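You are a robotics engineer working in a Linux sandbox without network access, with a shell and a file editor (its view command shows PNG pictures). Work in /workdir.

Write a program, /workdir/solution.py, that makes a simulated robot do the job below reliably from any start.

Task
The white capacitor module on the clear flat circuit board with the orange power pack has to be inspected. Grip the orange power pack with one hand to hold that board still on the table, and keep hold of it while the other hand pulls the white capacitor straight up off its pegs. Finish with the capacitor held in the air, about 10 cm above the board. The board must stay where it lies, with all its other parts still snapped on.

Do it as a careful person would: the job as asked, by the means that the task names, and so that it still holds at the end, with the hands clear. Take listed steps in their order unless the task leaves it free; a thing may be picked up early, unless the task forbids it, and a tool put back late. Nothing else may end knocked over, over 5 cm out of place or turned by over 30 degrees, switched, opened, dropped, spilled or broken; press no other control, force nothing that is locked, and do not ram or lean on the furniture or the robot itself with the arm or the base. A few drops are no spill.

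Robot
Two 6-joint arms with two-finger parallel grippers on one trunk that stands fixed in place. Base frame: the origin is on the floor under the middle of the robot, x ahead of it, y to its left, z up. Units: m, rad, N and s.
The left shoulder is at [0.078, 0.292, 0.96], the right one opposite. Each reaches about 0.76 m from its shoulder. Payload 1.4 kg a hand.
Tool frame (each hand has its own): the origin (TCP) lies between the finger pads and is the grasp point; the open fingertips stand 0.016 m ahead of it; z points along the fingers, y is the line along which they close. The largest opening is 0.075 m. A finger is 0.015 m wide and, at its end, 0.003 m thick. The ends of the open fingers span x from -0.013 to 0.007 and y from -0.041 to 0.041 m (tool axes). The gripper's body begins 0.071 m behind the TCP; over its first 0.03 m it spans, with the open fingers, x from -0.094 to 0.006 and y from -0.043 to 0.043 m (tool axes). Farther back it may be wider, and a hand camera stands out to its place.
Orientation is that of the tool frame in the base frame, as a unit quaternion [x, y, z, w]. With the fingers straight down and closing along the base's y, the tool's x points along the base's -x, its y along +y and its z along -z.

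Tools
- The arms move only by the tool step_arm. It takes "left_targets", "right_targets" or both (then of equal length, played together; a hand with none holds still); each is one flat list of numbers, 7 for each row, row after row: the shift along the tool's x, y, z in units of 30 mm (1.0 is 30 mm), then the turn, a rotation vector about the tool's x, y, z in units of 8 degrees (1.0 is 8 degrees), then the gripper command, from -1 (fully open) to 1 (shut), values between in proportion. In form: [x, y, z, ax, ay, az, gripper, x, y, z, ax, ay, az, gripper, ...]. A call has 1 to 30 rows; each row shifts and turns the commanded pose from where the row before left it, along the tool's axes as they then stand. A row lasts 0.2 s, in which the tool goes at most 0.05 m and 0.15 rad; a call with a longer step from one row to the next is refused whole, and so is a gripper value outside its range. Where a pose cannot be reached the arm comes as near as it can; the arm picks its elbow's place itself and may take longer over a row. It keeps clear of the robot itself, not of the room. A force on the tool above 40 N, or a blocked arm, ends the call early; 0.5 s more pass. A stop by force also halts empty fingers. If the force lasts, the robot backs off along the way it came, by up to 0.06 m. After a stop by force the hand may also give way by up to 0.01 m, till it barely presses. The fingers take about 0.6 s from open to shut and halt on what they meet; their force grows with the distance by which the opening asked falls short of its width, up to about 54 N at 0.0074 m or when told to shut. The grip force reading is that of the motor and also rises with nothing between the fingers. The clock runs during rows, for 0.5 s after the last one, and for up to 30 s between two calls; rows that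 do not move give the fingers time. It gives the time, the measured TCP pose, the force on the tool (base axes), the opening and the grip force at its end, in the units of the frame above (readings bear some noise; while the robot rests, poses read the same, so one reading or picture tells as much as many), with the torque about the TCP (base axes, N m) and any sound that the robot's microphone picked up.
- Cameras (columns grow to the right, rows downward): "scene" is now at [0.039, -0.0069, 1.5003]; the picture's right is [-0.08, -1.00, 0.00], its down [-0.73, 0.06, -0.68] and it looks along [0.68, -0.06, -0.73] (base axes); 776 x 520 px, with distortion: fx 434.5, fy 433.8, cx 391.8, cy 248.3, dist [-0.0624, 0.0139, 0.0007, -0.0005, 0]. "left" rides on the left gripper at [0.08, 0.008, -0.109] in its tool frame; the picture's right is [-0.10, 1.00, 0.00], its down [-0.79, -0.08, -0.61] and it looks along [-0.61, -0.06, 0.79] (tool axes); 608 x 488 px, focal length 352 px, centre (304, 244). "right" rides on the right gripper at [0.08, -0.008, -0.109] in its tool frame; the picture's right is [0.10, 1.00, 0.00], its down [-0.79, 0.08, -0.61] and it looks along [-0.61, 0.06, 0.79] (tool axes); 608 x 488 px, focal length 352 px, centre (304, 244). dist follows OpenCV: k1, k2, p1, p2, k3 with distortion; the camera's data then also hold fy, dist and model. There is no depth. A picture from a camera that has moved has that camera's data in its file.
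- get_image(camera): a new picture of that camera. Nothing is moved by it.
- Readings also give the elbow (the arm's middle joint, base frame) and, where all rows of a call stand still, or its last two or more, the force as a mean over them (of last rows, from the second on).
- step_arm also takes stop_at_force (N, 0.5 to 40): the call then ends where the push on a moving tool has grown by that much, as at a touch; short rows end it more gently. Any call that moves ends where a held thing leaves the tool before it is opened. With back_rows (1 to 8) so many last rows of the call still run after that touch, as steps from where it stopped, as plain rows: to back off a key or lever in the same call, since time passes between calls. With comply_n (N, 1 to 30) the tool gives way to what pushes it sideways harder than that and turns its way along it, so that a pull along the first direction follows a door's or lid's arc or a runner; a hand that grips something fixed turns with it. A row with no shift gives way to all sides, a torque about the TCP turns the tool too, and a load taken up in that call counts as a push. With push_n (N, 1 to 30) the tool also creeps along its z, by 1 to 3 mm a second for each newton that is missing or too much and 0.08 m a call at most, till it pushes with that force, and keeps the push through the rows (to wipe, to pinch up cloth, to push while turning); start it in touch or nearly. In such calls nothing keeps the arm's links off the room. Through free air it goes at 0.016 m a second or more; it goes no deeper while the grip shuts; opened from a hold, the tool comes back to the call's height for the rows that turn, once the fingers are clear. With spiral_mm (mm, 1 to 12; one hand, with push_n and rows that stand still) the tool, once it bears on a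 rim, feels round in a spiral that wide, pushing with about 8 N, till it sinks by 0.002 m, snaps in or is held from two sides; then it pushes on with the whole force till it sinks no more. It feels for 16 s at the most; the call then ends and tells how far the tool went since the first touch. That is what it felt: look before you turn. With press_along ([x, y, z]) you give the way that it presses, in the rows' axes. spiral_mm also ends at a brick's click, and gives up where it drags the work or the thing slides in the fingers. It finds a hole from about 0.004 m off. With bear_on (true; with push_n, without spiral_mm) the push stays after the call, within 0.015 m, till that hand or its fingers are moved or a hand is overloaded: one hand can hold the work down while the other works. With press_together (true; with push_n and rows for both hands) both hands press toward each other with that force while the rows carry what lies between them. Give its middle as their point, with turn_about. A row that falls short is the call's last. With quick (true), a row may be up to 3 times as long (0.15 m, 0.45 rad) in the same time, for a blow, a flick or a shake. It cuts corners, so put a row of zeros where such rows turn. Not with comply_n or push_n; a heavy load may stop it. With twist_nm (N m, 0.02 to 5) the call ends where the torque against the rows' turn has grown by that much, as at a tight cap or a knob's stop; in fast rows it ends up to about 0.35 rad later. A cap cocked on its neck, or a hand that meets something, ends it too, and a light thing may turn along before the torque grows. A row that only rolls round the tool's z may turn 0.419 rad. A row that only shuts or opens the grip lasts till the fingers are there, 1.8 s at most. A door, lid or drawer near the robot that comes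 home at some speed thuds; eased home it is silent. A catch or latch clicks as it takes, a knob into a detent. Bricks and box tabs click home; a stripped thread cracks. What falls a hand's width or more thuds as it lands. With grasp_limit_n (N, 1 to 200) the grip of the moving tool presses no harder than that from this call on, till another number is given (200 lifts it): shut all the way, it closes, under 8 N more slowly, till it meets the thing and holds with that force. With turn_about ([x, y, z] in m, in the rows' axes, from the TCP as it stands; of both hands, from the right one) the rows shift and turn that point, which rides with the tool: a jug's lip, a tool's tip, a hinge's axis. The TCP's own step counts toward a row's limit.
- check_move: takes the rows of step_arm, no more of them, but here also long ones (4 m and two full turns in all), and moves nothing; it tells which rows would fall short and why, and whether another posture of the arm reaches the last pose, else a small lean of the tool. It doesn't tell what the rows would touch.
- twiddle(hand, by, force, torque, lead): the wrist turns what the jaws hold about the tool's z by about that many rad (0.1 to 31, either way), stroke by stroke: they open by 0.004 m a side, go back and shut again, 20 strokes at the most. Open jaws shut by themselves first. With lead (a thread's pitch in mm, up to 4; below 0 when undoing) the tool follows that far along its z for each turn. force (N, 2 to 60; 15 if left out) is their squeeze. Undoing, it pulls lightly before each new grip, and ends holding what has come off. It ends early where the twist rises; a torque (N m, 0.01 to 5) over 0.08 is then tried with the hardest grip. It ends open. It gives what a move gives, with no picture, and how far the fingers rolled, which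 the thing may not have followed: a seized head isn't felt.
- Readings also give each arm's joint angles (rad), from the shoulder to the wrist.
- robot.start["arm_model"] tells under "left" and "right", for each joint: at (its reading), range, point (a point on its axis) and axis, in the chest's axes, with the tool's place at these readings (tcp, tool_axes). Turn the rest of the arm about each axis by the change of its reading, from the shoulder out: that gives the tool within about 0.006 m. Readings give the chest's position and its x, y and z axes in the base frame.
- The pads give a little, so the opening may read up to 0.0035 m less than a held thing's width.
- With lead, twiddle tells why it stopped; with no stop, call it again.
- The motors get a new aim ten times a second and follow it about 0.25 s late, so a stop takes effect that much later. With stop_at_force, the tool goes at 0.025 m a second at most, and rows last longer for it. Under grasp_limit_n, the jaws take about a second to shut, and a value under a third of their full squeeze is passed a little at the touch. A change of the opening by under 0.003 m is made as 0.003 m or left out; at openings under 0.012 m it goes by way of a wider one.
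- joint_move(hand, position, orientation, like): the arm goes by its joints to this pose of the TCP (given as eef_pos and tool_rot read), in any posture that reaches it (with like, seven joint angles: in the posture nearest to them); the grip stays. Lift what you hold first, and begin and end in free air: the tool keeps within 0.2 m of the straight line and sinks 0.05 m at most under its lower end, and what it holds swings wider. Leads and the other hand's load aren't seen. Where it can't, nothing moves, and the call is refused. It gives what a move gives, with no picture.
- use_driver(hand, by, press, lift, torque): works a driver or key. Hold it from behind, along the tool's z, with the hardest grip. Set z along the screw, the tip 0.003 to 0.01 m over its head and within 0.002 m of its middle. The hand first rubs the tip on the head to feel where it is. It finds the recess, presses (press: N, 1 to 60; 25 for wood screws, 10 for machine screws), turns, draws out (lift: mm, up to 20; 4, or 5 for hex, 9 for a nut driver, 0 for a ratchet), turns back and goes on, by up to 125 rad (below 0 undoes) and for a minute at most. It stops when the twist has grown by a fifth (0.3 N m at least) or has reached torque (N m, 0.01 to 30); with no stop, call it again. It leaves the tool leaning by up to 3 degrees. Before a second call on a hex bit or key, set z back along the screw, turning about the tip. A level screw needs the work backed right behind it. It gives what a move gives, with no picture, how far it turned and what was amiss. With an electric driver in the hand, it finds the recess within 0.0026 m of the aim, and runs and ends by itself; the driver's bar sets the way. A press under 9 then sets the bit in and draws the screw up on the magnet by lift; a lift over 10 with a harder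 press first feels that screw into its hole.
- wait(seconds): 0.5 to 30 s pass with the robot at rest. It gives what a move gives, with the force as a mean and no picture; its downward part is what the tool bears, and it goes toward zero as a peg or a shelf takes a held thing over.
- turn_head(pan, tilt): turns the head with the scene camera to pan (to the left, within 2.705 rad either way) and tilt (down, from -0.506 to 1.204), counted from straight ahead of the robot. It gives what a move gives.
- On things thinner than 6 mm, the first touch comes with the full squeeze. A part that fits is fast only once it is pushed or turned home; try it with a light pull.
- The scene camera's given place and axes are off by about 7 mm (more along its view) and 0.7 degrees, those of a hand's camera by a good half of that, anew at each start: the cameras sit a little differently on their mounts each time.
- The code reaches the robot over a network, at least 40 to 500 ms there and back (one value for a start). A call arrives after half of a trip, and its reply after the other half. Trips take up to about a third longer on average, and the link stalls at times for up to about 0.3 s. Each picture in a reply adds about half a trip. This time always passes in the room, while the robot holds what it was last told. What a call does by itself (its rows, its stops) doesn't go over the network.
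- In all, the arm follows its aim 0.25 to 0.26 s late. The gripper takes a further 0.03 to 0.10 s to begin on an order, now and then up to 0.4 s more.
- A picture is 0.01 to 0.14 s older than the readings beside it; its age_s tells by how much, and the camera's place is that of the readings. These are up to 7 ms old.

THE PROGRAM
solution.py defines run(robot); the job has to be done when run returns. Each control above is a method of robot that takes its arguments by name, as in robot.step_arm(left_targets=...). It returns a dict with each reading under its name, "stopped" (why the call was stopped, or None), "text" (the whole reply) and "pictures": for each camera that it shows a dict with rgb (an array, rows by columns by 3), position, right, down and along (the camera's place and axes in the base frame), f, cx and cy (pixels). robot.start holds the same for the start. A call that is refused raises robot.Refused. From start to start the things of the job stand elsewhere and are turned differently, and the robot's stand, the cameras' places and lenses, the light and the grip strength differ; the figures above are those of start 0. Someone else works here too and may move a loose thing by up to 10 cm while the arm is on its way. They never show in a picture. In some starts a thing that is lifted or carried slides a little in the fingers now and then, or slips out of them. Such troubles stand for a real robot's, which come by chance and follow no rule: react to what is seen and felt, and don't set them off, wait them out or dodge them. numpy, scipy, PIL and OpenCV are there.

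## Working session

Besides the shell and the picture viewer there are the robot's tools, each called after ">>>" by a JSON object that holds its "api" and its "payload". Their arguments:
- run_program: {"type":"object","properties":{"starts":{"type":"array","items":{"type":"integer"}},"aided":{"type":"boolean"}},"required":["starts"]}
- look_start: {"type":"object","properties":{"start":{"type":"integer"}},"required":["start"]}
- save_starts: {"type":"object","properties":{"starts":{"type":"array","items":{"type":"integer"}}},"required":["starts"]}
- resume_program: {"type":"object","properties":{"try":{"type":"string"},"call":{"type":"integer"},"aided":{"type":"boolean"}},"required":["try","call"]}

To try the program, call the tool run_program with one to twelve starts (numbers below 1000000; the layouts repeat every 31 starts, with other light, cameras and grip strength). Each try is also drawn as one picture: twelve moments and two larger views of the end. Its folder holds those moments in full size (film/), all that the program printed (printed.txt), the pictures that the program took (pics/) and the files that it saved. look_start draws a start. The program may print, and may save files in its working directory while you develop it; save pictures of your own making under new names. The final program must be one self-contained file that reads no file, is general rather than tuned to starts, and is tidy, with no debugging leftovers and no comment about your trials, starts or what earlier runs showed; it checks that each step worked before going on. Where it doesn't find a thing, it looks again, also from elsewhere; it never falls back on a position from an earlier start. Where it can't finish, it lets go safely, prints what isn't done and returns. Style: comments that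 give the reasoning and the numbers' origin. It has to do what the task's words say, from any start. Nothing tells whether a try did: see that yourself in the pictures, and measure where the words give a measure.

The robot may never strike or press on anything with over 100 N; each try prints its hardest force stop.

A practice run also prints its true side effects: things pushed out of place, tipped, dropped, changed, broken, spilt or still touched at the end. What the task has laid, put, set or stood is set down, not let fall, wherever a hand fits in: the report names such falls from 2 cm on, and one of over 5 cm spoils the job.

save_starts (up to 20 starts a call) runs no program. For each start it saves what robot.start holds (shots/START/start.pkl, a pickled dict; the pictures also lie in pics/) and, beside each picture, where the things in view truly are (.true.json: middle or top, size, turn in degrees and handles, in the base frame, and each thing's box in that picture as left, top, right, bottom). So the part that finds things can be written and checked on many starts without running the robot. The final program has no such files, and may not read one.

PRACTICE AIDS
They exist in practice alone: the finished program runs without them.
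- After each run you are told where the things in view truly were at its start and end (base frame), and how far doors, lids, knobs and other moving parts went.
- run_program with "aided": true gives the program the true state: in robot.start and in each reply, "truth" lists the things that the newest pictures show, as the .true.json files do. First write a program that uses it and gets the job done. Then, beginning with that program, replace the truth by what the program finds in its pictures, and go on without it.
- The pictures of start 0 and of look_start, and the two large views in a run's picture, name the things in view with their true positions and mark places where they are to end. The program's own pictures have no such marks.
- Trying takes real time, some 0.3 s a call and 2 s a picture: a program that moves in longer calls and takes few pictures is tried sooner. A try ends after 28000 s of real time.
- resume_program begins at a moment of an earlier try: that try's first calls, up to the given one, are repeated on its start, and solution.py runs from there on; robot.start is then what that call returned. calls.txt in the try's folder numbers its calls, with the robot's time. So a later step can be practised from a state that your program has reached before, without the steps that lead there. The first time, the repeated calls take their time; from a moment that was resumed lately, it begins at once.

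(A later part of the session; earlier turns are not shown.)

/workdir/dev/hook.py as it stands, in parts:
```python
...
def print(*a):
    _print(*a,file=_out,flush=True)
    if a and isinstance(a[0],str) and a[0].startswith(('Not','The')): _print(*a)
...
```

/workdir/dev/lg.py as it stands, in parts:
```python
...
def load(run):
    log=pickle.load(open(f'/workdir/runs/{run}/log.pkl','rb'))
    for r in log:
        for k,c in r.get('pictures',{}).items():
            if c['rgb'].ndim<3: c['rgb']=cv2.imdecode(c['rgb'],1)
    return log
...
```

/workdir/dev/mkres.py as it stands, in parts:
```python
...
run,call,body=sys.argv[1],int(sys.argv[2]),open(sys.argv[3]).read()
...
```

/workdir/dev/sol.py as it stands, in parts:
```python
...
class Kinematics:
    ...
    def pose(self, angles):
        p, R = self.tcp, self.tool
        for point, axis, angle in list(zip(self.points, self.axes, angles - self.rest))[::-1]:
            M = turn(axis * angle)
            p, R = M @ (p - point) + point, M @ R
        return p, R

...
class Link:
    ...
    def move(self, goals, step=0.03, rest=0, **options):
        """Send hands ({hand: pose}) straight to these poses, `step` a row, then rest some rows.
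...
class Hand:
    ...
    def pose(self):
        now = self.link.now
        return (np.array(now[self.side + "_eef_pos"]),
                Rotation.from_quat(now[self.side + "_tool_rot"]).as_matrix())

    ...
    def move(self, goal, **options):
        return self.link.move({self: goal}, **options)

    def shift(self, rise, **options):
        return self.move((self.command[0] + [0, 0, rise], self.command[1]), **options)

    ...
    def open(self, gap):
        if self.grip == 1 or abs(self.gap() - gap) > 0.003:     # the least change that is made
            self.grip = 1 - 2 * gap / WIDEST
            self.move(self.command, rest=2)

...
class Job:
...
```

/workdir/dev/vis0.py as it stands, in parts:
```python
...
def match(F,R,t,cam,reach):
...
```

>>> {"api": "resume_program", "payload": {"try": "031_start82", "call": 20}}

```text
start 82: the program ran to its end; ended at 253 s after 123 calls; force stops 0; side effects: none; picture: runs/044_start82/film.png
truly, at the start (base frame, m): power pack middle [0.558, -0.016, 0.816], turned 20.0 degrees; capacitor module middle [0.556, 0.192, 0.81], turned 20.0 degrees; tapped resistor middle [0.559, 0.104, 0.81], turned 20.0 degrees; jack plug middle [0.541, 0.0, 0.835], turned 20.0 degrees; short link middle [0.573, 0.064, 0.817], turned 20.0 degrees; upper medium link middle [0.602, 0.149, 0.817], turned 20.0 degrees; lead middle [0.538, -0.035, 0.843]; short link middle [0.606, 0.18, 0.81], turned 20.0 degrees; short link middle [0.598, 0.118, 0.81], turned 20.0 degrees; circuit board middle [0.59, 0.1, 0.804], turned 20.0 degrees; lower medium link middle [0.578, 0.051, 0.81], turned 20.0 degrees; short link middle [0.574, 0.02, 0.81], turned 20.0 degrees; tapped resistor middle [0.638, 0.132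, 0.81], turned 20.0 degrees; short link middle [0.652, 0.093, 0.817], turned 20.0 degrees; main switch middle [0.604, -0.029, 0.824], slid to 0.0 (shut 0.0, open 0.006); slide switch module middle [0.607, -0.028, 0.817], turned 20.0 degrees
truly, at the end (base frame, m): power pack middle [0.565, -0.015, 0.816], turned 20.0 degrees; capacitor module middle [0.56, 0.194, 0.907], turned 20.0 degrees; lead middle [0.544, -0.034, 0.843]; jack plug middle [0.547, 0.001, 0.835], turned 20.0 degrees; short link middle [0.58, 0.021, 0.81], turned 20.0 degrees; main switch middle [0.61, -0.028, 0.824], slid to 0.0 (shut 0.0, open 0.006); slide switch module middle [0.613, -0.027, 0.817], turned 20.0 degrees; upper medium link middle [0.608, 0.15, 0.817], turned 20.0 degrees; short link middle [0.611, 0.181, 0.81], turned 20.0 degrees; lower medium link middle [0.584, 0.052, 0.81], turned 20.0 degrees; short link middle [0.579, 0.065, 0.817], turned 20.0 degrees; short link middle [0.604, 0.119, 0.81], turned 20.0 degrees; tapped resistor middle [0.565, 0.105, 0.81], turned 20.0 degrees; short link middle [0.651, 0.032, 0.817], turned 20.0 degrees; tapped resistor middle [0.643, 0.134, 0.81], turned 20.0 degrees; circuit board middle [0.596, 0.101, 0.804], turned 20.0 degrees
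truly, parts that move: main switch slides from 0 (shut) to 6 (open) mm: 0 at the start, 0 to 0 on the way, 0 at the end
lift True 19 21.2
drop at [30.1 97.8 66. ] 42
find (array([ 29.2, 101.3,  11.2]), array([43.6, -9.1, -2.1]), 0.88) 1.8 28
lift True 45 21.2
drop at [-17.4  60.   35.7] -16
find (array([-17.7,  64.6,  12. ]), array([335.6,  -4.6,   0. ]), 0.96) 2.2 61
lift False 75 0.0
find (array([-19.1,  65.9,  11.8]), array([321.5, -19.5,  -0.7]), 0.89) 1.9 81
lift True 98 21.2
drop at [-27.6  90.7  98.6] 21
find (array([-46. ,  84.2,  11. ]), array([17.3,  1.3, -0.8]), 0.88) 1.8 107
lift True 124 21.2
done 2
```

```bash
cd /workdir; grep -B1 -A2 '!!' runs/044_start82/trace.txt | cut -c1-170; echo; grep -E "^(6[5-9]|7[0-6]) " runs/044_start82/trace.txt | cut -c1-170; python3 - <<'E'
import pickle,numpy as np
log=pickle.load(open('runs/044_start82/log.pkl','rb'))
last=None
for i,r in enumerate(log):
    if 'right_eef_pos' in r:
        k=(r['right_finger_gap'],*r['right_eef_pos'])
        if last is None or np.abs(np.subtract(k,last)).max()>0.0008: print(i,r['clock'],k,r['right_gripper_force']); last=k
E
```

```text
13 L tip [-4.1 97.   6.2] lag [ -2.7  -0.4 -12.1] rot [-0.3  0.  -0. ] F [ 5.4 -1.1 -2.9] gap 21.2 53.6  t 53.8
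   !! 14 ['heard: pop']
14 L tip [-5.2 98.2 26.5] lag [ -4.    0.3 -11.8] rot [-0.   0.2  0. ] F [ 0.4 -0.1 -1.7] gap 21.2 53.4  t 55.9
   15 L look True [(13, 0.68)] cal [  74.1    6.9 -101.2] tip [-4.8 99.  25.6] o [593.  102.9 797.1] yaw 20.9 sag [ 0.1 -1.6  0. ]
--
33 L tip [31.2 97.9  2. ] lag [ 3.5  2.2 10.8] rot [-0.8 -1.   0.4] F [-3.1  1.2  3.1] gap 35.7 0.0  t 90.7
   !! 34 ['heard: pop']
34 L tip [31.7 98.3  2.8] lag [ 3.8  2.7 11.6] rot [-0.8 -1.3  0.5] F [-2.2  1.2  2.6] gap 22.1 6.6  t 94.0
35 L tip [31.5 97.9  3.1] lag [ 3.7  2.3 11.9] rot [-1.  -1.4  0.4] F [ 7.9 -4.   4.3] gap 21.7 16.3  t 95.5
--
   39 L look False [(8, 1.0)] cal [  74.1    6.9 -101.2] tip [ 32.6 100.2  22.8] o [593.8 105.5 797.4] yaw 21.1 sag [ 0.  -1.9  0. ]
   !! 40 ['left hand out of reach, approached as far as the arm can: row 5 (row 5: joint 4 at its end (1 is at the shoulder); short by 0.009 m and 0.0 rad)']
40 L tip [38.5 96.9 78.9] lag [0. 0. 0.] rot [-3.5 -1.9  0.5] F [1.4 0.1 1.5] gap 21.2 53.5 STOP t 103.4
   41 L look False [(0, 0.0), (0, 0.0), (0, 0.0), (0, 0.0)] cal [  74.1    6.9 -101.2] tip [36.9 97.5 76.2] o [593.8 105.5 797.4] yaw 21.1 sag [ 0.  -1.9  0. ]
--
   72 L look True [(13, 0.3), (13, 0.3), (0, 0.0), (0, 0.0)] cal [  74.1    6.9 -101.2] tip [-43.8  81.   19.2] o [596.6 106.1 797.5] yaw 21.1 sag [ 0.1 -2.2  0. ]
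   !! 73 ['stopped in row 7 (left hand): the held thing left the tool; the commanded pose is now the measured one']
73 L tip [-36.5  74.5  79.2] lag [0. 0. 0.] rot [ 0.6  0.2 -0.7] F [ 0.5 -0.1  0. ] gap 0.0 37.8 STOP t 165.8
   74 L look True [(37, 0.84)] cal [  74.1    6.9 -101.2] tip [-35.2  75.6  79.9] o [595.5 105.  796.7] yaw 21.2 sag [-0.  -1.9  0. ]

65 L tip [-40.8  75.3   7.9] lag [-3.2  3.7 -2. ] rot [-0.   0.1 -0.2] F [-1.2  0.1  2. ] gap 36.0 0.0  t 148.4
66 L tip [-40.9  75.6   4.3] lag [-3.3  4.  11.6] rot [ 0.1  0.3 -0.2] F [ 2.7 -1.2  7.8] gap 36.0 0.0  t 151.0
67 L tip [-38.1  74.5   4.5] lag [-0.6  3.9 11.8] rot [ 0.3 -0.7 -0.4] F [-0.7  0.4  6.3] gap 23.0 9.7  t 154.3
68 L tip [-37.4  72.9   4.6] lag [ 0.5  2.7 11.9] rot [ 0.1 -1.1 -0.5] F [-5.5  1.9  5.3] gap 21.8 16.6  t 155.8
69 L tip [-37.3  72.9   4.6] lag [ 0.6  2.7 11.9] rot [ 0.1 -1.1 -0.8] F [-6.4  2.7  4.9] gap 21.3 52.7  t 157.3
70 L tip [-41.4  79.6   7.6] lag [-6.3  1.9 -8.9] rot [ 0.6  0.9 -1. ] F [-5.9  1.3 -1.7] gap 21.3 52.3  t 159.5
71 L tip [-42.1  80.5  19.7] lag [ -7.    2.4 -16.8] rot [ 0.8  1.8 -1.1] F [-1.5  0.2 -1.7] gap 21.3 52.6  t 161.6
73 L tip [-36.5  74.5  79.2] lag [0. 0. 0.] rot [ 0.6  0.2 -0.7] F [ 0.5 -0.1  0. ] gap 0.0 37.8 STOP t 165.8
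75 L tip [-34.6  74.8  80. ] lag [ 0.5 -0.2  3.2] rot [  1.3   4.2 -25.3] F [ 2.9 -0.7  1.5] gap 0.0 37.4  t 167.5
76 L tip [-34.8  75.2  77.5] lag [0.2 0.1 0.7] rot [  1.3   4.2 -25.3] F [ 4.2 -1.1  1. ] gap 8.1 0.2  t 169.0
0 33.4 (0.0543, 0.5479, -0.0058, 0.829) 11.3
16 58.9 (0.0543, 0.5488, -0.0054, 0.8291) 11.4
34 94.0 (0.0542, 0.5502, -0.0047, 0.8294) 11.3
49 119.2 (0.0621, 0.5505, -0.0048, 0.83) 0.1
51 122.7 (0.0621, 0.5524, -0.0055, 0.851) 0.1
52 124.7 (0.0621, 0.539, -0.0126, 0.9018) 0.0
57 133.1 (0.0621, 0.5397, -0.0128, 0.9027) 0.2
61 141.3 (0.0621, 0.5396, -0.0124, 0.9036) 0.0
66 151.0 (0.0621, 0.54, -0.0124, 0.9046) 0.0
70 159.5 (0.0621, 0.5402, -0.0122, 0.9055) 0.0
```

```bash
cd /workdir; cat > dev/e12.py <<'E'
_TRUTH=False
_cal=Job.calibrate; _hov=Job.hover; _n=[0]
def _fake(job,seed):
    rng=np.random.default_rng(seed); a=rng.uniform(0,2*np.pi); d=np.array([np.cos(a),np.sin(a),0])*rng.uniform(0.06,0.1); y=rng.uniform(-1,1)*0.25
    if d[0]>0.04: d[0]=0.04
    for h in job.hands: h.origin=h.origin+d; h.yaw+=y
    _print('fake',d*1e3,round(np.degrees(y)),len(_LOG))
def _seed(job): return int(abs(job.link.robot.start['left_eef_pos'][0])*1e4)
def cal(self): _cal(self); _fake(self,_seed(self))
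def hov(self):
    _hov(self); _n[0]+=1; _print('hovered',len(_LOG))
    if _n[0]==1: _fake(self,_seed(self)+1)
Job.calibrate=cal; Job.hover=hov
E
cat dev/sol.py dev/hook.py dev/e12.py > solution.py
```

```text
(no output)
```

>>> {"api": "run_program", "payload": {"starts": [31,32,33,34]}}

```text
start 31: the program ran to its end; ended at 81 s after 54 calls; force stops 0; side effects: none; picture: runs/045_start31/film.png
truly, at the start (base frame, m): power pack middle [0.508, -0.066, 0.816], turned 20.0 degrees; capacitor module middle [0.506, 0.142, 0.81], turned 20.0 degrees; short link middle [0.556, 0.13, 0.81], turned 20.0 degrees; upper medium link middle [0.552, 0.099, 0.817], turned 20.0 degrees; tapped resistor middle [0.509, 0.054, 0.81], turned 20.0 degrees; short link middle [0.548, 0.068, 0.81], turned 20.0 degrees; circuit board middle [0.54, 0.05, 0.804], turned 20.0 degrees; short link middle [0.523, 0.014, 0.817], turned 20.0 degrees; tapped resistor middle [0.588, 0.082, 0.81], turned 20.0 degrees; lower medium link middle [0.528, 0.001, 0.81], turned 20.0 degrees; jack plug middle [0.491, -0.05, 0.835], turned 20.0 degrees; short link middle [0.602, 0.043, 0.817], turned 20.0 degrees; short link middle [0.524, -0.03, 0.81], turned 20.0 degrees; lead middle [0.488, -0.085, 0.843]; tapped resistor middle [0.59, -0.006, 0.81], turned 20.0 degrees; short link middle [0.595, -0.019, 0.817], turned 20.0 degrees
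truly, at the end (base frame, m): power pack middle [0.512, -0.068, 0.816], turned 21.0 degrees; capacitor module middle [0.508, 0.137, 0.913], turned 20.0 degrees; jack plug middle [0.494, -0.051, 0.835], turned 21.0 degrees; lead middle [0.492, -0.087, 0.843]; short link middle [0.528, -0.031, 0.81], turned 21.0 degrees; main switch middle [0.558, -0.08, 0.824], slid to 0.0 (shut 0.0, open 0.006); slide switch module middle [0.561, -0.079, 0.817], turned 21.0 degrees; lower medium link middle [0.531, 0.0, 0.81], turned 21.0 degrees; short link middle [0.526, 0.013, 0.817], turned 21.0 degrees; upper medium link middle [0.554, 0.098, 0.817], turned 21.0 degrees; short link middle [0.557, 0.129, 0.81], turned 21.0 degrees; short link middle [0.598, -0.02, 0.817], turned 21.0 degrees; short link middle [0.551, 0.067, 0.81], turned 21.0 degrees; tapped resistor middle [0.511, 0.052, 0.81], turned 21.0 degrees; tapped resistor middle [0.593, -0.007, 0.81], turned 21.0 degrees; fuse module middle [0.613, -0.059, 0.81], turned 21.0 degrees
truly, parts that move: main switch slides from 0 (shut) to 6 (open) mm: 0 at the start, 0 to 0 on the way, 0 at the end
fake [-38.6 -47.7   0. ] -6 5
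hovered 11
fake [ 10.4 -88.1   0. ] -13 11
hovered 17
hovered 22
The capacitor is held 10 cm above the board.

start 32: the program ran to its end; ended at 52 s after 35 calls; force stops 0; side effects: main switch was pushed out of place; main switch came off; picture: runs/045_start32/film.png
truly, at the start (base frame, m): power pack middle [0.508, -0.016, 0.816], turned 20.0 degrees; capacitor module middle [0.506, 0.192, 0.81], turned 20.0 degrees; tapped resistor middle [0.509, 0.104, 0.81], turned 20.0 degrees; upper medium link middle [0.552, 0.149, 0.817], turned 20.0 degrees; short link middle [0.556, 0.18, 0.81], turned 20.0 degrees; short link middle [0.548, 0.118, 0.81], turned 20.0 degrees; short link middle [0.523, 0.064, 0.817], turned 20.0 degrees; circuit board middle [0.54, 0.1, 0.804], turned 20.0 degrees; jack plug middle [0.491, 0.0, 0.835], turned 20.0 degrees; lower medium link middle [0.528, 0.051, 0.81], turned 20.0 degrees; tapped resistor middle [0.588, 0.132, 0.81], turned 20.0 degrees; short link middle [0.524, 0.02, 0.81], turned 20.0 degrees; lead middle [0.488, -0.035, 0.843]; short link middle [0.602, 0.093, 0.817], turned 20.0 degrees; tapped resistor middle [0.59, 0.044, 0.81], turned 20.0 degrees; short link middle [0.595, 0.031, 0.817], turned 20.0 degrees
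truly, at the end (base frame, m): power pack middle [0.507, -0.018, 0.816], turned 20.0 degrees; capacitor module middle [0.505, 0.191, 0.81], turned 20.0 degrees; lead middle [0.487, -0.037, 0.843]; jack plug middle [0.489, -0.002, 0.835], turned 20.0 degrees; short link middle [0.523, 0.019, 0.81], turned 20.0 degrees; main switch middle [0.548, -0.019, 0.821], slid to 0.0 (shut 0.0, open 0.006); slide switch module middle [0.549, -0.018, 0.813], turned 52.0 degrees; lower medium link middle [0.527, 0.05, 0.81], turned 20.0 degrees; short link middle [0.522, 0.063, 0.817], turned 20.0 degrees; upper medium link middle [0.551, 0.148, 0.817], turned 20.0 degrees; short link middle [0.554, 0.179, 0.81], turned 20.0 degrees; tapped resistor middle [0.508, 0.103, 0.81], turned 20.0 degrees; short link middle [0.547, 0.117, 0.81], turned 20.0 degrees; short link middle [0.594, 0.03, 0.817], turned 20.0 degrees; circuit board middle [0.539, 0.099, 0.804], turned 20.0 degrees; tapped resistor middle [0.589, 0.043, 0.81], turned 20.0 degrees
truly, parts that move: main switch slides from 0 (shut) to 6 (open) mm: 0 at the start, 0 to 0 on the way, 0 at the end
fake [40.  22.5  0. ] 8 5
hovered 11
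fake [ 0.1 66.2  0. ] 1 11
hovered 19
Not done: the capacitor is not held up for inspection, because the power pack has come off its snaps, so it cannot hold the board.

start 33: the program ran to its end; ended at 86 s after 58 calls; force stops 0; side effects: none; picture: runs/045_start33/film.png
truly, at the start (base frame, m): power pack middle [0.508, -0.066, 0.816], turned 20.0 degrees; capacitor module middle [0.506, 0.142, 0.81], turned 20.0 degrees; tapped resistor middle [0.509, 0.054, 0.81], turned 20.0 degrees; short link middle [0.556, 0.13, 0.81], turned 20.0 degrees; upper medium link middle [0.552, 0.099, 0.817], turned 20.0 degrees; lead middle [0.488, -0.085, 0.843]; short link middle [0.548, 0.068, 0.81], turned 20.0 degrees; jack plug middle [0.491, -0.05, 0.835], turned 20.0 degrees; circuit board middle [0.54, 0.05, 0.804], turned 20.0 degrees; short link middle [0.523, 0.014, 0.817], turned 20.0 degrees; tapped resistor middle [0.588, 0.082, 0.81], turned 20.0 degrees; lower medium link middle [0.528, 0.001, 0.81], turned 20.0 degrees; short link middle [0.524, -0.03, 0.81], turned 20.0 degrees; short link middle [0.602, 0.043, 0.817], turned 20.0 degrees; main switch middle [0.554, -0.079, 0.824], slid to 0.0 (shut 0.0, open 0.006); slide switch module middle [0.557, -0.078, 0.817], turned 20.0 degrees
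truly, at the end (base frame, m): power pack middle [0.509, -0.066, 0.816], turned 20.0 degrees; capacitor module middle [0.508, 0.141, 0.914], turned 21.0 degrees; lead middle [0.489, -0.085, 0.843]; jack plug middle [0.492, -0.05, 0.835], turned 20.0 degrees; short link middle [0.525, -0.03, 0.81], turned 20.0 degrees; main switch middle [0.555, -0.079, 0.824], slid to 0.0 (shut 0.0, open 0.006); slide switch module middle [0.558, -0.078, 0.817], turned 20.0 degrees; short link middle [0.524, 0.014, 0.817], turned 20.0 degrees; lower medium link middle [0.529, 0.001, 0.81], turned 20.0 degrees; upper medium link middle [0.552, 0.099, 0.817], turned 20.0 degrees; short link middle [0.556, 0.13, 0.81], turned 20.0 degrees; short link middle [0.549, 0.068, 0.81], turned 20.0 degrees; tapped resistor middle [0.51, 0.054, 0.81], turned 20.0 degrees; short link middle [0.596, -0.019, 0.817], turned 20.0 degrees; tapped resistor middle [0.591, -0.006, 0.81], turned 20.0 degrees; tapped resistor middle [0.588, 0.082, 0.81], turned 20.0 degrees
truly, parts that move: main switch slides from 0 (shut) to 6 (open) mm: 0 at the start, 0 to 0 on the way, 0 at the end
fake [-60.  -39.1   0. ] 5 7
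hovered 13
fake [-59.5 -75.3   0. ] 5 13
hovered 19
hovered 24
The capacitor is held 10 cm above the board.

start 34: the program ran to its end; ended at 59 s after 37 calls; force stops 0; side effects: main switch came off; picture: runs/045_start34/film.png
truly, at the start (base frame, m): power pack middle [0.508, -0.066, 0.816], turned 20.0 degrees; capacitor module middle [0.506, 0.142, 0.81], turned 20.0 degrees; tapped resistor middle [0.509, 0.054, 0.81], turned 20.0 degrees; upper medium link middle [0.552, 0.099, 0.817], turned 20.0 degrees; short link middle [0.556, 0.13, 0.81], turned 20.0 degrees; short link middle [0.523, 0.014, 0.817], turned 20.0 degrees; jack plug middle [0.491, -0.05, 0.835], turned 20.0 degrees; short link middle [0.548, 0.068, 0.81], turned 20.0 degrees; circuit board middle [0.54, 0.05, 0.804], turned 20.0 degrees; lower medium link middle [0.528, 0.001, 0.81], turned 20.0 degrees; lead middle [0.488, -0.085, 0.843]; short link middle [0.524, -0.03, 0.81], turned 20.0 degrees; tapped resistor middle [0.588, 0.082, 0.81], turned 20.0 degrees; short link middle [0.602, 0.043, 0.817], turned 20.0 degrees; tapped resistor middle [0.59, -0.006, 0.81], turned 20.0 degrees; short link middle [0.595, -0.019, 0.817], turned 20.0 degrees
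truly, at the end (base frame, m): power pack middle [0.51, -0.068, 0.816], turned 21.0 degrees; capacitor module middle [0.506, 0.141, 0.81], turned 20.0 degrees; lead middle [0.489, -0.087, 0.843]; jack plug middle [0.492, -0.052, 0.835], turned 21.0 degrees; main switch middle [0.55, -0.07, 0.821], slid to 0.0 (shut 0.0, open 0.006); short link middle [0.525, -0.031, 0.81], turned 20.0 degrees; slide switch module middle [0.552, -0.069, 0.814], turned 47.0 degrees; lower medium link middle [0.529, 0.0, 0.81], turned 20.0 degrees; short link middle [0.524, 0.013, 0.817], turned 20.0 degrees; upper medium link middle [0.552, 0.098, 0.817], turned 20.0 degrees; short link middle [0.555, 0.129, 0.81], turned 20.0 degrees; tapped resistor middle [0.509, 0.053, 0.81], turned 20.0 degrees; short link middle [0.549, 0.067, 0.81], turned 20.0 degrees; short link middle [0.596, -0.02, 0.817], turned 20.0 degrees; circuit board middle [0.54, 0.049, 0.804], turned 20.0 degrees; tapped resistor middle [0.591, -0.007, 0.81], turned 20.0 degrees
truly, parts that move: main switch slides from 0 (shut) to 6 (open) mm: 0 at the start, 0 to 0 on the way, 0 at the end
fake [ 40.  -35.6   0. ] 4 7
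hovered 13
fake [40.  79.7  0. ] -1 13
hovered 21
Not done: the capacitor is not held up for inspection, because the power pack has come off its snaps, so it cannot hold the board.
```

```bash
cd /workdir; for s in 32 34; do echo == $s; sed -n '/^1[1-3] R/,$p' runs/045_start$s/trace.txt | grep -v " L " | grep -v "lean left" | sed 's/cal \[[^]]*\]//' | cut -c1-170; done
```

```text
== 32
11 R tip [ -84.3 -107.6   84.1] lag [0. 0. 0.] rot [ 0.7 -2.6  0.4] F [-5.6 -5.1  0.5] gap 75.0 0.1 STOP t 15.2
   lean right 26
12 R tip [-105.5 -108.2   77.1] lag [ -4.7  -2.1 -22.9] rot [-0.9  3.7 -0.3] F [11.  10.3  0.6] gap 75.0 0.0  t 16.4
   lean right 30
13 R tip [-95.6 -87.8  83.3] lag [ -4.2  -2.2 -19.1] rot [-0.9  3.  -0.2] F [ 2.9  1.9 -0.4] gap 75.0 0.0  t 18.4
   14 R look True [(0, 0.0), (35, 0.76), (34, 0.74), (32, 0.7)]  tip [-71.6 -28.5  81.9] o [538.5 110.  806.1] yaw 19.9 sag [-3.4  2.3  0. ]
   lean right 20
16 R tip [-95.  -85.5  84.8] lag [ -4.6   0.3 -17.8] rot [-1.1  2.3 -0.6] F [-4.  -3.3 -1.6] gap 75.0 0.0  t 22.4
   17 R look True [(36, 0.77)]  tip [-96.  -82.4  87.1] o [540.4 107.  803.5] yaw 19.5 sag [-3.1  2.7  0. ]
   lean right 20
19 R tip [-80.6 -82.7  48. ] lag [-6.4  2.5 -7. ] rot [-0.5  1.4 -0.4] F [1.2 1.6 1.4] gap 75.0 0.0  t 25.5
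   20 R look True [(27, 0.59)]  tip [-82.2 -82.   48.1] o [541.9 106.5 803. ] yaw 19.5 sag [-3.1  2.7  0. ]
21 R tip [-83.4 -82.4  43.6] lag [ -7.6   1.4 -11.9] rot [-0.6  1.9 -0.5] F [2.7 1.9 0.3] gap 64.1 0.1  t 27.4
22 R tip [-75.9 -88.   29.2] lag [ -8.    0.4 -14.8] rot [-0.5  0.6 -0. ] F [3.9 3.3 0.6] gap 64.1 0.1  t 28.8
   23 R look True [(21, 0.46), (20, 0.43), (20, 0.43), (19, 0.41)]  tip [-76.9 -87.8  28.3] o [542.5 106.7 803.5] yaw 19.7 sag [-3.2  2.8  0. ]
24 R tip [-75.7 -88.   15.4] lag [ -8.3  -0.9 -17.3] rot [-0.1  0.2  0.1] F [ 2.5  3.4 -0.2] gap 64.1 0.1  t 31.8
25 R tip [-74.8 -87.3  17.3] lag [ -8.   -1.1 -17.6] rot [-0.1 -0.1  0.2] F [-2.2 -1.9 -1.1] gap 64.1 0.0  t 33.0
26 R tip [-72.9 -87.2  12.8] lag [-6.6 -0.4 -0.5] rot [-0.2 -1.3  0.2] F [3.1 3.6 5.5] gap 64.1 0.7  t 35.8
   !! 27 ['heard: pop, pop']
27 R tip [-73.3 -87.6   9.7] lag [-6.8 -1.  -3.6] rot [-0.2 -1.1  0.1] F [2.6 2.7 4.7] gap 55.4 14.7  t 38.7
28 R tip [-72.9 -87.4   8.4] lag [-6.6 -0.7 14.7] rot [-0.2 -1.6  0.1] F [ 2.2  3.4 10.8] gap 55.4 14.1  t 41.3
29 R tip [-72.7 -87.5   8.5] lag [-6.5 -0.7 14.8] rot [-0.2 -1.7  0.1] F [3.  3.3 9.2] gap 55.4 13.9  t 42.7
Not done: the capacitor is not held up for inspection, because the power pack has come off its snaps, so it cannot hold the board.
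31 R tip [-73.2 -87.8   9.1] lag [-6.8 -1.1  3.7] rot [-0.2 -1.6  0.2] F [-8.3 -5.6  4.4] gap 55.4 14.0  t 45.5
32 R tip [-72.  -87.6   8.2] lag [-5.8 -0.6  2.8] rot [-0.2 -2.   0.1] F [-1.3 -0.4  4.8] gap 63.6 0.7  t 46.7
33 R tip [-74.6 -84.9   7.4] lag [ 2.3  2.6 -3.6] rot [-1.4 -2.  -0.1] F [-0.8 -1.4  0.7] gap 63.6 0.0  t 48.1
34 R tip [-85.3 -88.4  22.9] lag [ -5.9  -3.7 -18.2] rot [-2.5  0.9 -0.4] F [ 1.3  0.6 -0.6] gap 63.6 0.1  t 50.1
   lean right 18
35 R tip [-104.9  -87.5   79.1] lag [ -4.1  -0.2 -20.9] rot [-1.2  2.2 -0.2] F [ 3.4  2.8 -0.7] gap 63.6 0.1  t 52.1
== 34
13 R tip [-118.3 -126.4   89.6] lag [0. 0. 0.] rot [ 0.3 -1.9  0.9] F [-0.2  0.3  1.4] gap 75.0 0.1 STOP t 19.4
   lean right 20
14 R tip [-136.2 -127.9   87.4] lag [ -1.7  -2.  -12.6] rot [-0.4  2.2  0.1] F [11.5  7.3  2.4] gap 75.0 0.0  t 20.6
   lean right 32
15 R tip [-91.4 -86.8  98.5] lag [-1.2 -0.1 -3.9] rot [-0.2  0.6  0. ] F [-0.7 -0.3  0.8] gap 75.0 0.1  t 22.9
   16 R look True [(6, 0.13), (35, 0.9), (0, 0.0), (35, 0.9)]  tip [-28.7 -24.5  96.4] o [538.8  55.5 803.9] yaw 18.8 sag [-3.1  1.4  0. ]
   lean right 16
18 R tip [-89.7 -86.   89.9] lag [  0.1   1.3 -12.7] rot [-0.6  0.9 -0.3] F [11.2  7.7  1.7] gap 75.0 0.1  t 27.4
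   19 R look True [(33, 0.7)]  tip [-91.4 -81.1  92.5] o [542.4  51.5 801.2] yaw 18.1 sag [-2.8  1.9  0. ]
   lean right 14
21 R tip [-77.1 -85.   51.2] lag [-2.6  1.3 -3.8] rot [-0.2  0.2  0.1] F [2.8 1.8 1.1] gap 75.0 0.0  t 30.9
   22 R look True [(26, 0.57)]  tip [-77.8 -84.   52.2] o [542.9  51.3 800.4] yaw 18.0 sag [-2.8  2.   0. ]
23 R tip [-77.6 -84.9  51.1] lag [-2.7  1.1 -4.7] rot [-0.1  0.5  0.1] F [-6.2 -3.7 -1.1] gap 64.0 0.1  t 32.9
24 R tip [-74.  -86.6  33.5] lag [-1.9  1.9 -3.2] rot [-0.2  0.1  0. ] F [1.5 1.6 0.8] gap 64.0 0.1  t 34.7
   25 R look True [(20, 0.43), (20, 0.43), (20, 0.43), (19, 0.41)]  tip [-75.2 -86.   33.8] o [543.5  51.4 800.4] yaw 18.1 sag [-2.8  2.2  0. ]
26 R tip [-73.3 -88.   19.9] lag [-0.6  1.6 -0.4] rot [-0.1 -0.2 -0.1] F [0.  1.  0.8] gap 64.0 0.1  t 38.5
27 R tip [-74.9 -88.   16.1] lag [-0.3  0.7 -1.8] rot [-0.1 -0.1  0. ] F [ 0.9 -0.3  2.6] gap 64.0 0.0  t 39.9
28 R tip [-75.6 -88.2  12.4] lag [-0.9  0.3  0.3] rot [-0.2  0.1  0. ] F [3.  2.2 2.9] gap 64.0 0.1  t 41.2
   !! 29 ['heard: pop, pop']
29 R tip [-76.1 -89.1  10.4] lag [-1.1 -0.6 -1.7] rot [-0.4  0.1 -0.1] F [0.6 1.5 2.3] gap 55.1 12.2  t 44.3
30 R tip [-75.8 -89.2   9.5] lag [-0.9 -0.7 15.1] rot [-0.3 -0.4 -0.1] F [1.5 1.8 8.8] gap 55.1 11.1  t 46.9
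31 R tip [-75.8 -89.1   9.5] lag [-0.9 -0.6 15.1] rot [-0.3 -0.4 -0.1] F [2.6 2.3 7.8] gap 55.1 11.6  t 48.4
Not done: the capacitor is not held up for inspection, because the power pack has come off its snaps, so it cannot hold the board.
33 R tip [-75.8 -88.7  10.1] lag [-1.  -0.2  3.6] rot [-0.4 -0.4  0. ] F [-3.6 -2.2  2.8] gap 55.1 11.8  t 51.8
34 R tip [-76.1 -88.6   9.6] lag [-1.3 -0.3  3.1] rot [-0.1 -0.3 -0.1] F [-0.4  0.2  2.3] gap 63.1 0.1  t 53.3
35 R tip [-77.7 -88.6   8.4] lag [-0.2 -0.  -4.3] rot [-0.6 -0.1 -0.2] F [-4.2 -3.3  0.3] gap 63.1 0.1  t 54.5
36 R tip [-82.3 -89.4  27.2] lag [ -4.   -2.  -15.6] rot [-1.   1.3 -0.2] F [-6.5 -5.2 -1.9] gap 63.1 0.1  t 56.6
   lean right 14
37 R tip [-100.1  -91.5   83.2] lag [ -1.6  -2.5 -16.9] rot [-0.8  1.9 -0.1] F [ 0.9 -1.6 -1.9] gap 63.1 0.2  t 58.8
```

```bash
cd /workdir; grep -h -A1 "out of reach" runs/045*/trace.txt runs/044*/trace.txt runs/038*/trace.txt | cut -c1-260; grep -l "out of reach" runs/*/trace.txt; python3 - <<'E'
import pickle,numpy as np
from scipy.spatial.transform import Rotation
np.set_printoptions(precision=1,suppress=True)
for run,side,i in (('045_start32','right',11),('045_start34','right',13),('044_start82','left',40)):
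    log=pickle.load(open(f'runs/{run}/log.pkl','rb'))
    print(run,list(log[i].keys()))
    rows=np.reshape(log[i]['args'][side+'_targets'],(-1,7)); print(len(rows))
    p,R=[r['cmd_'+side] for r in log[:i] if 'cmd_'+side in r][-1]
    for r in rows:
        p=p+R@r[:3]*0.03; R=R@Rotation.from_rotvec(np.radians(r[3:6]*8)).as_matrix()
    print('goal-measured',(p-log[i][side+'_eef_pos'])*1e3, log[i][side+'_joint angles'],log[i]['stopped'])
E
```

```text
   !! 14 ['left hand out of reach, approached as far as the arm can: row 3 (row 3: the arm would meet the other arm; short by 0.016 m and 0.052 rad)', 'right hand out of reach, approached as far as the arm can: row 3 (row 3: the arm would meet the other arm; s
14 R tip [-99.8 -98.5 107.7] lag [0. 0. 0.] rot [ 0.3  0.9 -0. ] F [-7.9 -6.1 -2.7] gap 75.0 0.1 STOP t 22.3
--
   !! 17 ['right hand out of reach, approached as far as the arm can: row 1 (row 1: the arm would meet the other arm; short by 0.009 m and 0.0 rad)']
17 R tip [ -95.3 -101.9  107.3] lag [0. 0. 0.] rot [ 0.  -1.2 -0.2] F [-7.1 -5.6 -1.4] gap 75.0 0.1 STOP t 25.1
--
   !! 11 ["right hand out of reach, approached as far as the arm can: row 7 (row 7: the arm can't take that pose from this posture; short by 0.009 m and 0.0 rad)"]
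11 R tip [ -84.3 -107.6   84.1] lag [0. 0. 0.] rot [ 0.7 -2.6  0.4] F [-5.6 -5.1  0.5] gap 75.0 0.1 STOP t 15.2
--
   !! 16 ['left hand out of reach, approached as far as the arm can: row 4 (row 4: the arm would meet the other arm; short by 0.021 m and 0.017 rad)', 'right hand out of reach, approached as far as the arm can: row 4 (row 4: the arm would meet the other arm; s
16 R tip [-101.5  -94.9  103.9] lag [0. 0. 0.] rot [ 0.4  1.  -0.1] F [-0.3 -1.   0. ] gap 74.9 0.0 STOP t 23.1
--
   !! 19 ['right hand out of reach, approached as far as the arm can: row 1 (row 1: the arm would meet the other arm; short by 0.009 m and 0.0 rad)']
19 R tip [-100.8  -96.2  104.4] lag [0. 0. 0.] rot [ 0.4 -2.5  0.1] F [-3.3 -3.  -1.1] gap 74.9 0.0 STOP t 25.6
--
   !! 20 ['right hand out of reach, approached as far as the arm can: row 1 (row 1: the arm would meet the other arm; short by 0.007 m and 0.017 rad)']
20 R tip [-100.8  -96.1  104.5] lag [0. 0. 0.] rot [ 0.4 -2.5  0.1] F [-1.3 -1.6 -0.4] gap 74.9 0.1 STOP t 26.5
--
   !! 13 ["right hand out of reach, approached as far as the arm can: row 6 (row 6: the arm can't take that pose from this posture; short by 0.01 m and 0.0 rad)"]
13 R tip [-118.3 -126.4   89.6] lag [0. 0. 0.] rot [ 0.3 -1.9  0.9] F [-0.2  0.3  1.4] gap 75.0 0.1 STOP t 19.4
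--
   !! 40 ['left hand out of reach, approached as far as the arm can: row 5 (row 5: joint 4 at its end (1 is at the shoulder); short by 0.009 m and 0.0 rad)']
40 L tip [38.5 96.9 78.9] lag [0. 0. 0.] rot [-3.5 -1.9  0.5] F [1.4 0.1 1.5] gap 21.2 53.5 STOP t 103.4
--
   !! 62 ['left hand out of reach, approached as far as the arm can: row 8 (row 8: joint 4 at its end (1 is at the shoulder); short by 0.006 m and 0.0 rad)']
62 L tip [ 31.  137.5 112.8] lag [0. 0. 0.] rot [ 0.   0.  -0.2] F [-2.1 -0.1  0.3] gap 21.2 53.0 STOP t 149.8
runs/029_start53/trace.txt
runs/038_start82/trace.txt
runs/044_start82/trace.txt
runs/045_start31/trace.txt
runs/045_start32/trace.txt
runs/045_start33/trace.txt
runs/045_start34/trace.txt
045_start32 ['stopped', 'text', 'clock', 'left_eef_pos', 'left_tool_rot', 'left_force', 'left_moment', 'left_finger_gap', 'left_gripper_force', 'left_joint angles', 'left_elbow', 'right_eef_pos', 'right_tool_rot', 'right_force', 'right_moment', 'right_finger_gap', 'right_gripper_force', 'right_joint angles', 'right_elbow', 'right hand out of reach, approached as far as the arm can', "right joints allow a turn about the tool's z of", 'chest position', 'chest axes', 'head pan, tilt', 'pictures', 'name', 'args', 'cmd_right']
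11
goal-measured [  2.1  23.  -29.1] [0.719, 1.152, 0.0, 0.361, 1.229, 1.808, 0.295] None
045_start34 ['stopped', 'text', 'clock', 'left_eef_pos', 'left_tool_rot', 'left_force', 'left_moment', 'left_finger_gap', 'left_gripper_force', 'left_joint angles', 'left_elbow', 'right_eef_pos', 'right_tool_rot', 'right_force', 'right_moment', 'right_finger_gap', 'right_gripper_force', 'right_joint angles', 'right_elbow', 'right hand out of reach, approached as far as the arm can', "right joints allow a turn about the tool's z of", 'chest position', 'chest axes', 'head pan, tilt', 'pictures', 'name', 'args', 'cmd_right']
14
goal-measured [ 30.1  50.7 -34.7] [0.597, 1.147, 0.0, 0.34, 1.368, 1.752, 0.244] None
044_start82 ['stopped', 'text', 'clock', 'left_eef_pos', 'left_tool_rot', 'left_force', 'left_moment', 'left_finger_gap', 'left_gripper_force', 'left_joint angles', 'left_elbow', 'left hand out of reach, approached as far as the arm can', 'right_eef_pos', 'right_tool_rot', 'right_force', 'right_moment', 'right_finger_gap', 'right_gripper_force', 'right_joint angles', 'right_elbow', "left joints allow a turn about the tool's z of", 'chest position', 'chest axes', 'head pan, tilt', 'pictures', 'name', 'args', 'cmd_left']
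10
goal-measured [-2.8 -0.9 37.9] [0.319, 1.236, 0.0, 0.281, 1.492, 2.278, 1.419] None
```

```bash
cd /workdir; cat > dev/lag.py <<'E'
import sys,glob,re
import numpy as np
for d in sorted(sum([glob.glob('runs/'+a+'_*') for a in sys.argv[1:]],[])):
    out={'R':[],'L':[]}; last={}
    for l in open(d+'/trace.txt'):
        m=re.match(r'(\d+) ([LR]) tip \[(.*?)\] lag \[(.*?)\].*gap ([\d.]+)',l)
        if not m: continue
        s=m.group(2); w=float(m.group(3).split()[2]); lag=float(m.group(4).split()[2]); gap=float(m.group(5))
        if s in last and w<60 and gap>(60 if s=='R' else 30): out[s].append(f'{w:.0f}:{lag:+.0f}')
        last[s]=w
    print(d[5:],'R',' '.join(out['R'][:9]),'| L',' '.join(out['L'][:6]))
E
python3 dev/lag.py 015 025 030 031 | cut -c1-170
```

```text
015_start40 R 59:+4 58:+4 33:+7 13:+6 13:+6 14:-5 39:-10 | L 59:+4 31:+6 7:+6 5:+11
015_start41 R 52:-1 40:+9 26:+5 18:+8 13:+6 14:+8 16:-6 42:-10 | L 30:+6 6:+7 6:+12
015_start42 R 58:+3 59:+3 34:+8 13:+6 13:+5 14:+6 15:-5 40:-10 | L 33:+8 6:+8 4:+12
015_start43 R 31:+6 15:+7 13:+5 14:-4 38:-10 | L 31:+7 6:+8 5:+13
015_start44 R 31:+7 14:+7 14:+6 15:-4 40:-9 | L 31:+8 6:+7 5:+12
015_start45 R 58:+4 33:+7 14:+6 15:-0 14:-0 34:-11 | L 29:+10 6:+10 5:+15
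015_start46 R 58:+4 59:+4 34:+8 14:+8 13:+7 15:-5 42:-8 | L 56:+1 57:+2 35:+7 6:+7 5:+12
015_start47 R 57:+2 56:+2 36:+8 13:+7 13:+6 13:-5 38:-10 | L 59:+4 58:+3 35:+8 6:+7 5:+12
015_start48 R 60:+5 59:+4 33:+8 14:+8 14:+7 16:-5 42:-9 | L 32:+7 7:+8 5:+7 4:+12
015_start49 R 58:+3 57:+3 33:+6 17:+8 14:+7 14:+7 17:-4 40:-11 | L 60:+5 32:+7 6:+7 6:+12
015_start50 R 56:+2 57:+2 34:+5 16:+7 12:+5 13:+4 13:+2 13:+2 14:+2 | L 29:+4 8:+6 7:+7 5:+11
015_start51 R 59:+4 60:+5 24:-1 24:-7 22:+0 15:+1 16:+2 13:-5 44:-5 | L 30:+8 6:+8 5:+14
025_start52 R 60:+5 60:+5 33:+8 13:+6 12:+18 13:+8 14:-7 42:-10 | L 58:+3 34:+7 9:+8
025_start53 R 59:+5 32:+7 18:+10 14:+10 13:+18 13:+9 14:-8 39:-13 | L 59:+4 32:+6 12:+8 7:+7 7:+6 7:+5
025_start54 R 33:+8 14:+8 13:+18 14:+10 16:-8 44:-10 | L 58:+3 35:+8 8:+7
025_start55 R 60:+5 33:+8 16:+9 13:+18 13:+9 17:-6 42:-10 | L 32:+8 6:+6 6:+4 6:+2 6:+0 6:-2
025_start56 R 32:+7 15:+7 12:+18 14:+9 14:-8 42:-10 | L 31:+8 8:+8
025_start57 R 59:+4 56:+1 30:+2 12:-0 11:+16 13:-1 12:+1 46:+4 | L 58:+3 35:+9 8:+9 5:+6 5:+3 6:+1
025_start58 R 58:+2 59:+3 30:+3 20:+8 13:+7 12:+18 13:+9 15:-7 45:-7 | L 59:+4 58:+4 31:+5 9:+5
025_start59 R 33:+8 16:+8 12:+18 13:+9 14:-8 42:-11 | L 59:+4 57:+2 34:+7 9:+7
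030_start60 R 59:+4 58:+4 35:+7 14:+3 17:+2 16:+13 18:-10 51:-8 | L 60:+5 32:+5 9:+6
030_start61 R 58:+3 58:+3 36:+7 15:+4 15:+2 15:+0 15:-2 15:-4 17:-4 | L 34:+7 7:+7
030_start62 R 58:+3 58:+3 31:+2 22:+7 17:+6 13:+12 18:-7 46:-9 | L 32:+7 8:+8 5:+5 4:+3 5:+1 5:-1
030_start63 R 59:+4 29:+2 20:+5 14:+2 14:-0 18:+1 12:+8 13:-7 40:-10 | L 60:+4 59:+4 36:+8 27:+3 13:+8 8:+8
030_start64 R 58:+4 37:+9 18:+9 12:+14 16:-11 46:-10 | L 33:+7 8:+7
030_start84 R 35:+9 17:+8 11:+14 17:-8 43:-11 | L 33:+7 6:+5
031_start65 R 60:+4 59:+4 37:+8 18:+9 18:+3 | L 58:+3 58:+4 36:+7 6:+8
031_start66 R 60:+5 33:+6 18:+6 18:+4 | L 58:+3 57:+3 36:+6 8:+7
031_start73 R 59:+4 58:+4 36:+8 16:+6 16:+4 16:+4 17:-4 41:-9 | L 58:+3 57:+3 35:+6 7:+7
031_start76 R 33:+7 19:+9 19:+4 | L 33:+7 6:+7
031_start81 R 29:+3 23:+7 20:+9 15:+6 14:+3 14:+1 18:+2 17:+3 12:+4 | L 33:+6 7:+7
031_start82 R 58:+4 56:+2 41:+11 29:+8 16:+5 16:+4 15:+4 13:-5 37:-11 | L 36:+9 6:+9
```

```bash
cd /workdir; for s in 031_start81 031_start73 031_start82; do echo == $s; grep -E "^[0-9]+ R|R look|lean right" runs/$s/trace.txt | sed 's/cal \[[^]]*\]//' | sed -n '/gap 6[34]/,$p' | cut -c1-150 | head -16; done; for d in runs/03[01]_*; do grep "lean right" $d/trace.txt | sed -n 3p | tr -d '\n'; done
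```

```text
== 031_start81
10 R tip [-75.2 -86.   61. ] lag [0.4 0.2 6. ] rot [-0.2 -0.1  0.6] F [-5.9 -5.  -0.6] gap 64.0 0.0  t 16.0
11 R tip [-75.6 -87.   28.6] lag [-0.2  0.1  2.7] rot [-0.1 -0.   0.1] F [4.1 3.  2.5] gap 64.0 0.0  t 18.2
   12 R look True [(19, 0.41), (20, 0.43), (19, 0.41), (20, 0.43)]  tip [-75.8 -87.3  27.7] o [545.9  98.5 801.1] yaw 16.9 sag [-3.   1.1  0. ]
13 R tip [-73.7 -86.9  22.6] lag [1.  0.1 7. ] rot [-0.  -0.4 -0.1] F [4.1 3.2 1.7] gap 64.0 0.1  t 22.1
14 R tip [-74.  -87.   19.5] lag [1.9 0.3 9. ] rot [ 0.3 -0.2 -0.2] F [ 0.2 -0.2  1.5] gap 64.0 0.1  t 23.6
15 R tip [-76.3 -87.3  14.9] lag [ 0.5 -0.4  5.8] rot [-0.   0.4 -0.2] F [-3.6 -3.6 -0.2] gap 64.0 0.0  t 24.8
16 R tip [-75.2 -86.6  13.6] lag [0.6 0.1 2.8] rot [ 0.1  0.2 -0.1] F [-0.9 -0.2 -0.3] gap 64.0 0.0  t 25.9
17 R tip [-75.8 -87.3  14.3] lag [ 0.1 -0.5  0.7] rot [-0.   0.3 -0.2] F [-3.5 -3.3 -1.1] gap 64.0 0.0  t 27.3
18 R tip [-74.9 -86.3  17.9] lag [0.1 0.3 2.1] rot [ 0.2  0.  -0.1] F [ 2.8  2.2 -0.2] gap 64.0 0.1  t 28.7
19 R tip [-74.4 -86.8  16.9] lag [0.7 0.  3. ] rot [ 0.2  0.  -0.1] F [1.1 1.6 1.7] gap 64.0 0.0  t 29.6
20 R tip [-76.3 -87.   12.2] lag [-1.  -0.7 -1.7] rot [ 0.1  0.3 -0.1] F [-4.1 -4.  -0.5] gap 55.0 12.8  t 32.8
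21 R tip [-76.1 -87.3  11. ] lag [-0.7 -0.9 14.7] rot [-0.   0.2 -0.2] F [5.8 4.2 6.7] gap 55.0 12.7  t 35.4
22 R tip [-76.1 -87.3  11. ] lag [-0.7 -0.9 14.7] rot [-0.   0.2 -0.2] F [5.3 4.3 6.3] gap 55.0 12.2  t 36.9
41 R tip [-75.8 -87.1  11.5] lag [-0.5 -0.6  3.5] rot [-0.1  0.2 -0. ] F [-6.1 -5.4 -0.4] gap 55.0 12.6  t 67.0
42 R tip [-75.5 -87.1  11.9] lag [-0.2 -0.5  3.9] rot [-0.1  0.1 -0. ] F [-3.2 -1.6  0. ] gap 63.0 0.1  t 68.4
43 R tip [-75.3 -86.3  15.1] lag [ 0.1  1.3 -0.7] rot [-0.1 -0.   0.1] F [ 8.6  6.7 -0.8] gap 63.0 0.1  t 69.8
== 031_start73
10 R tip [-78.8 -85.3  58.4] lag [-2.4 -0.6  3.8] rot [-0.6 -0.2  0.1] F [-4.8 -2.8 -0.7] gap 64.0 0.1  t 16.1
11 R tip [-70.8 -86.5  36.5] lag [1.2 1.3 8.3] rot [-0.1 -0.8 -0.2] F [-1.9 -0.1  1.5] gap 64.0 0.1  t 18.2
   12 R look True [(23, 0.5), (23, 0.5), (24, 0.52), (23, 0.5)]  tip [-71.  -86.5  36.2] o [543.1  94.1 796.7] yaw 20.4 sag [-0.5 -1.6 -0. ]
13 R tip [-75.5 -87.1  15.5] lag [0.9 0.7 5.9] rot [0.1 0.2 0.2] F [-5.4 -2.7 -0.1] gap 64.0 0.1  t 22.0
14 R tip [-75.6 -87.2  15.6] lag [0.8 0.6 4.1] rot [0.  0.2 0.2] F [-4.9 -2.8 -0.1] gap 64.0 0.0  t 22.9
15 R tip [-75.7 -87.1  15.5] lag [0.7 0.6 4. ] rot [0.2 0.2 0.3] F [1.6 1.3 1.1] gap 53.8 13.6  t 26.1
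16 R tip [-75.7 -86.9  15. ] lag [ 0.6  0.8 15.5] rot [0.2 0.1 0.3] F [3.2 2.8 7. ] gap 53.8 12.8  t 28.2
17 R tip [-75.7 -86.9  15. ] lag [ 0.6  0.8 15.5] rot [0.2 0.1 0.3] F [3.6 3.6 5. ] gap 53.8 13.3  t 29.6
36 R tip [-75.1 -87.   15.4] lag [1.2 0.9 3.5] rot [ 0.2 -0.   0.4] F [-5.4 -2.8 -0.8] gap 53.8 12.4  t 57.7
37 R tip [-75.4 -86.7  16.2] lag [0.9 1.1 4.3] rot [0.2 0.3 0.4] F [-6.  -3.6  0. ] gap 61.6 0.1  t 59.2
38 R tip [-74.7 -86.   16.6] lag [-0.6 -0.3 -3.9] rot [0.3 0.1 0.4] F [-2.  -0.1 -1.3] gap 61.6 0.1  t 60.4
39 R tip [-76.3 -86.5  41.4] lag [-1.8 -1.2 -9.1] rot [0.  0.6 0.4] F [-0.9 -0.6 -1.7] gap 61.6 0.0  t 62.5
   lean right 22
40 R tip [-93.4 -88.8  89.6] lag [ -0.8  -2.7 -10.4] rot [-0.   1.3  0.2] F [-0.2 -0.2 -2.4] gap 61.6 0.1  t 64.5
== 031_start82
12 R tip [-75.9 -88.4  56. ] lag [ 0.2 -1.1  1.8] rot [-0.  -0.2 -0.1] F [2.  1.8 1. ] gap 64.0 0.0  t 19.0
13 R tip [-73.  -87.   40.9] lag [ 1.9 -0.4 10.6] rot [ 0.1 -0.6 -0. ] F [ 0.9 -0.5  1.8] gap 64.0 0.1  t 20.9
14 R tip [-76.7 -86.4  28.9] lag [ 0.1 -0.4  7.5] rot [-0.1  0.1  0.1] F [-3.3 -2.4  1.1] gap 64.0 0.0  t 22.2
   15 R look True [(20, 0.43), (19, 0.41), (20, 0.43), (18, 0.39)]  tip [-76.8 -87.2  28.4] o [591.3 101.7 798.6] yaw 20.8 sag [1.5 0.4 0. ]
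16 R tip [-75.9 -86.5  16.1] lag [-0.7 -0.3  5.2] rot [-0.3  0.7  0.2] F [-6.5 -5.3  0.4] gap 64.0 0.1  t 25.7
17 R tip [-75.9 -86.5  16.4] lag [-0.7 -0.3  4.3] rot [-0.3  0.7  0.2] F [-3.6 -2.9  0.6] gap 64.0 0.0  t 26.7
18 R tip [-75.2 -87.   14.6] lag [ 0.1 -0.5  2.5] rot [-0.3  0.4  0.1] F [3.  1.9 1.8] gap 54.3 11.7  t 29.8
19 R tip [-75.  -87.6  13.8] lag [ 0.5 -1.  15.2] rot [-0.3  0.3  0.1] F [2.4 2.3 5.3] gap 54.3 12.1  t 31.9
20 R tip [-74.9 -87.6  13.8] lag [ 0.5 -1.  15.2] rot [-0.4  0.2  0.2] F [2.5 2.  5.8] gap 54.3 11.7  t 33.4
39 R tip [-73.9 -87.7  14.6] lag [ 1.4 -0.7  3.5] rot [-0.5  0.1  0. ] F [-7.2 -6.3 -0.1] gap 54.3 11.9  t 62.5
40 R tip [-74.1 -87.8  14.6] lag [ 1.3 -0.9  3.5] rot [-0.5  0.1  0. ] F [ 0.2  0.  -0.1] gap 62.3 0.0  t 64.7
41 R tip [-73.8 -88.7  13.4] lag [-0.7  0.2 -4.8] rot [-0.5 -0.   0. ] F [-4.5 -2.3 -0.3] gap 62.3 0.1  t 65.8
42 R tip [-75.5 -89.8  37. ] lag [ -1.8  -1.4 -11.1] rot [-0.7  0.5  0.1] F [-2.1 -0.8 -2.7] gap 62.3 0.2  t 67.9
   lean right 32
43 R tip [-91.5 -92.   89.9] lag [  0.1  -2.1 -10.1] rot [-0.7  1.1  0.2] F [-2.  -1.4 -1.9] gap 62.3 0.1  t 70.0
   lean right 14   lean right 16   lean right 16   lean right 20   lean right 18   lean right 28   lean right 14   lean right 14   lean right 22   lean right 14   lean right 20   lean right 30
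```

```bash
cd /workdir; cat > dev/e13.py <<'E'
_TRUTH=False
def exp(job):
    h=job.holder; L=job.link; R=L.robot
    p,M=h.pose()
    def lags(tag):
        out=[]
        for dz in (0.03,-0.03,0.03):
            h.shift(dz,step=0.006); out.append((h.pose()[0]-h.command[0])*1e3)
        _print(tag,*out)
    r=R.check_move(right_targets=h.rows(p+[0.06,0,0],M,6)); _print({k:v for k,v in r.items() if k!='pictures'})
    r=R.check_move(right_targets=h.rows(p+[-0.06,0,0],M,6)); _print({k:v for k,v in r.items() if k!='pictures'})
    r=L.call('joint_move',hand='right',position=list(p),orientation=list(Rotation.from_matrix(M).as_quat()),like=L.now['right_joint angles'])
    _print([l for l in r['text'].split('\n') if not l.startswith(('left','right_','chest','head'))],(h.pose()[0]-p)*1e3)
    h.command=(p,M)
    h.move((p+[-0.08,0,0.01],M)); lags('after')
E
python3 dev/mkres.py 045_start34 13 dev/e13.py
```

```text
(no output)
```

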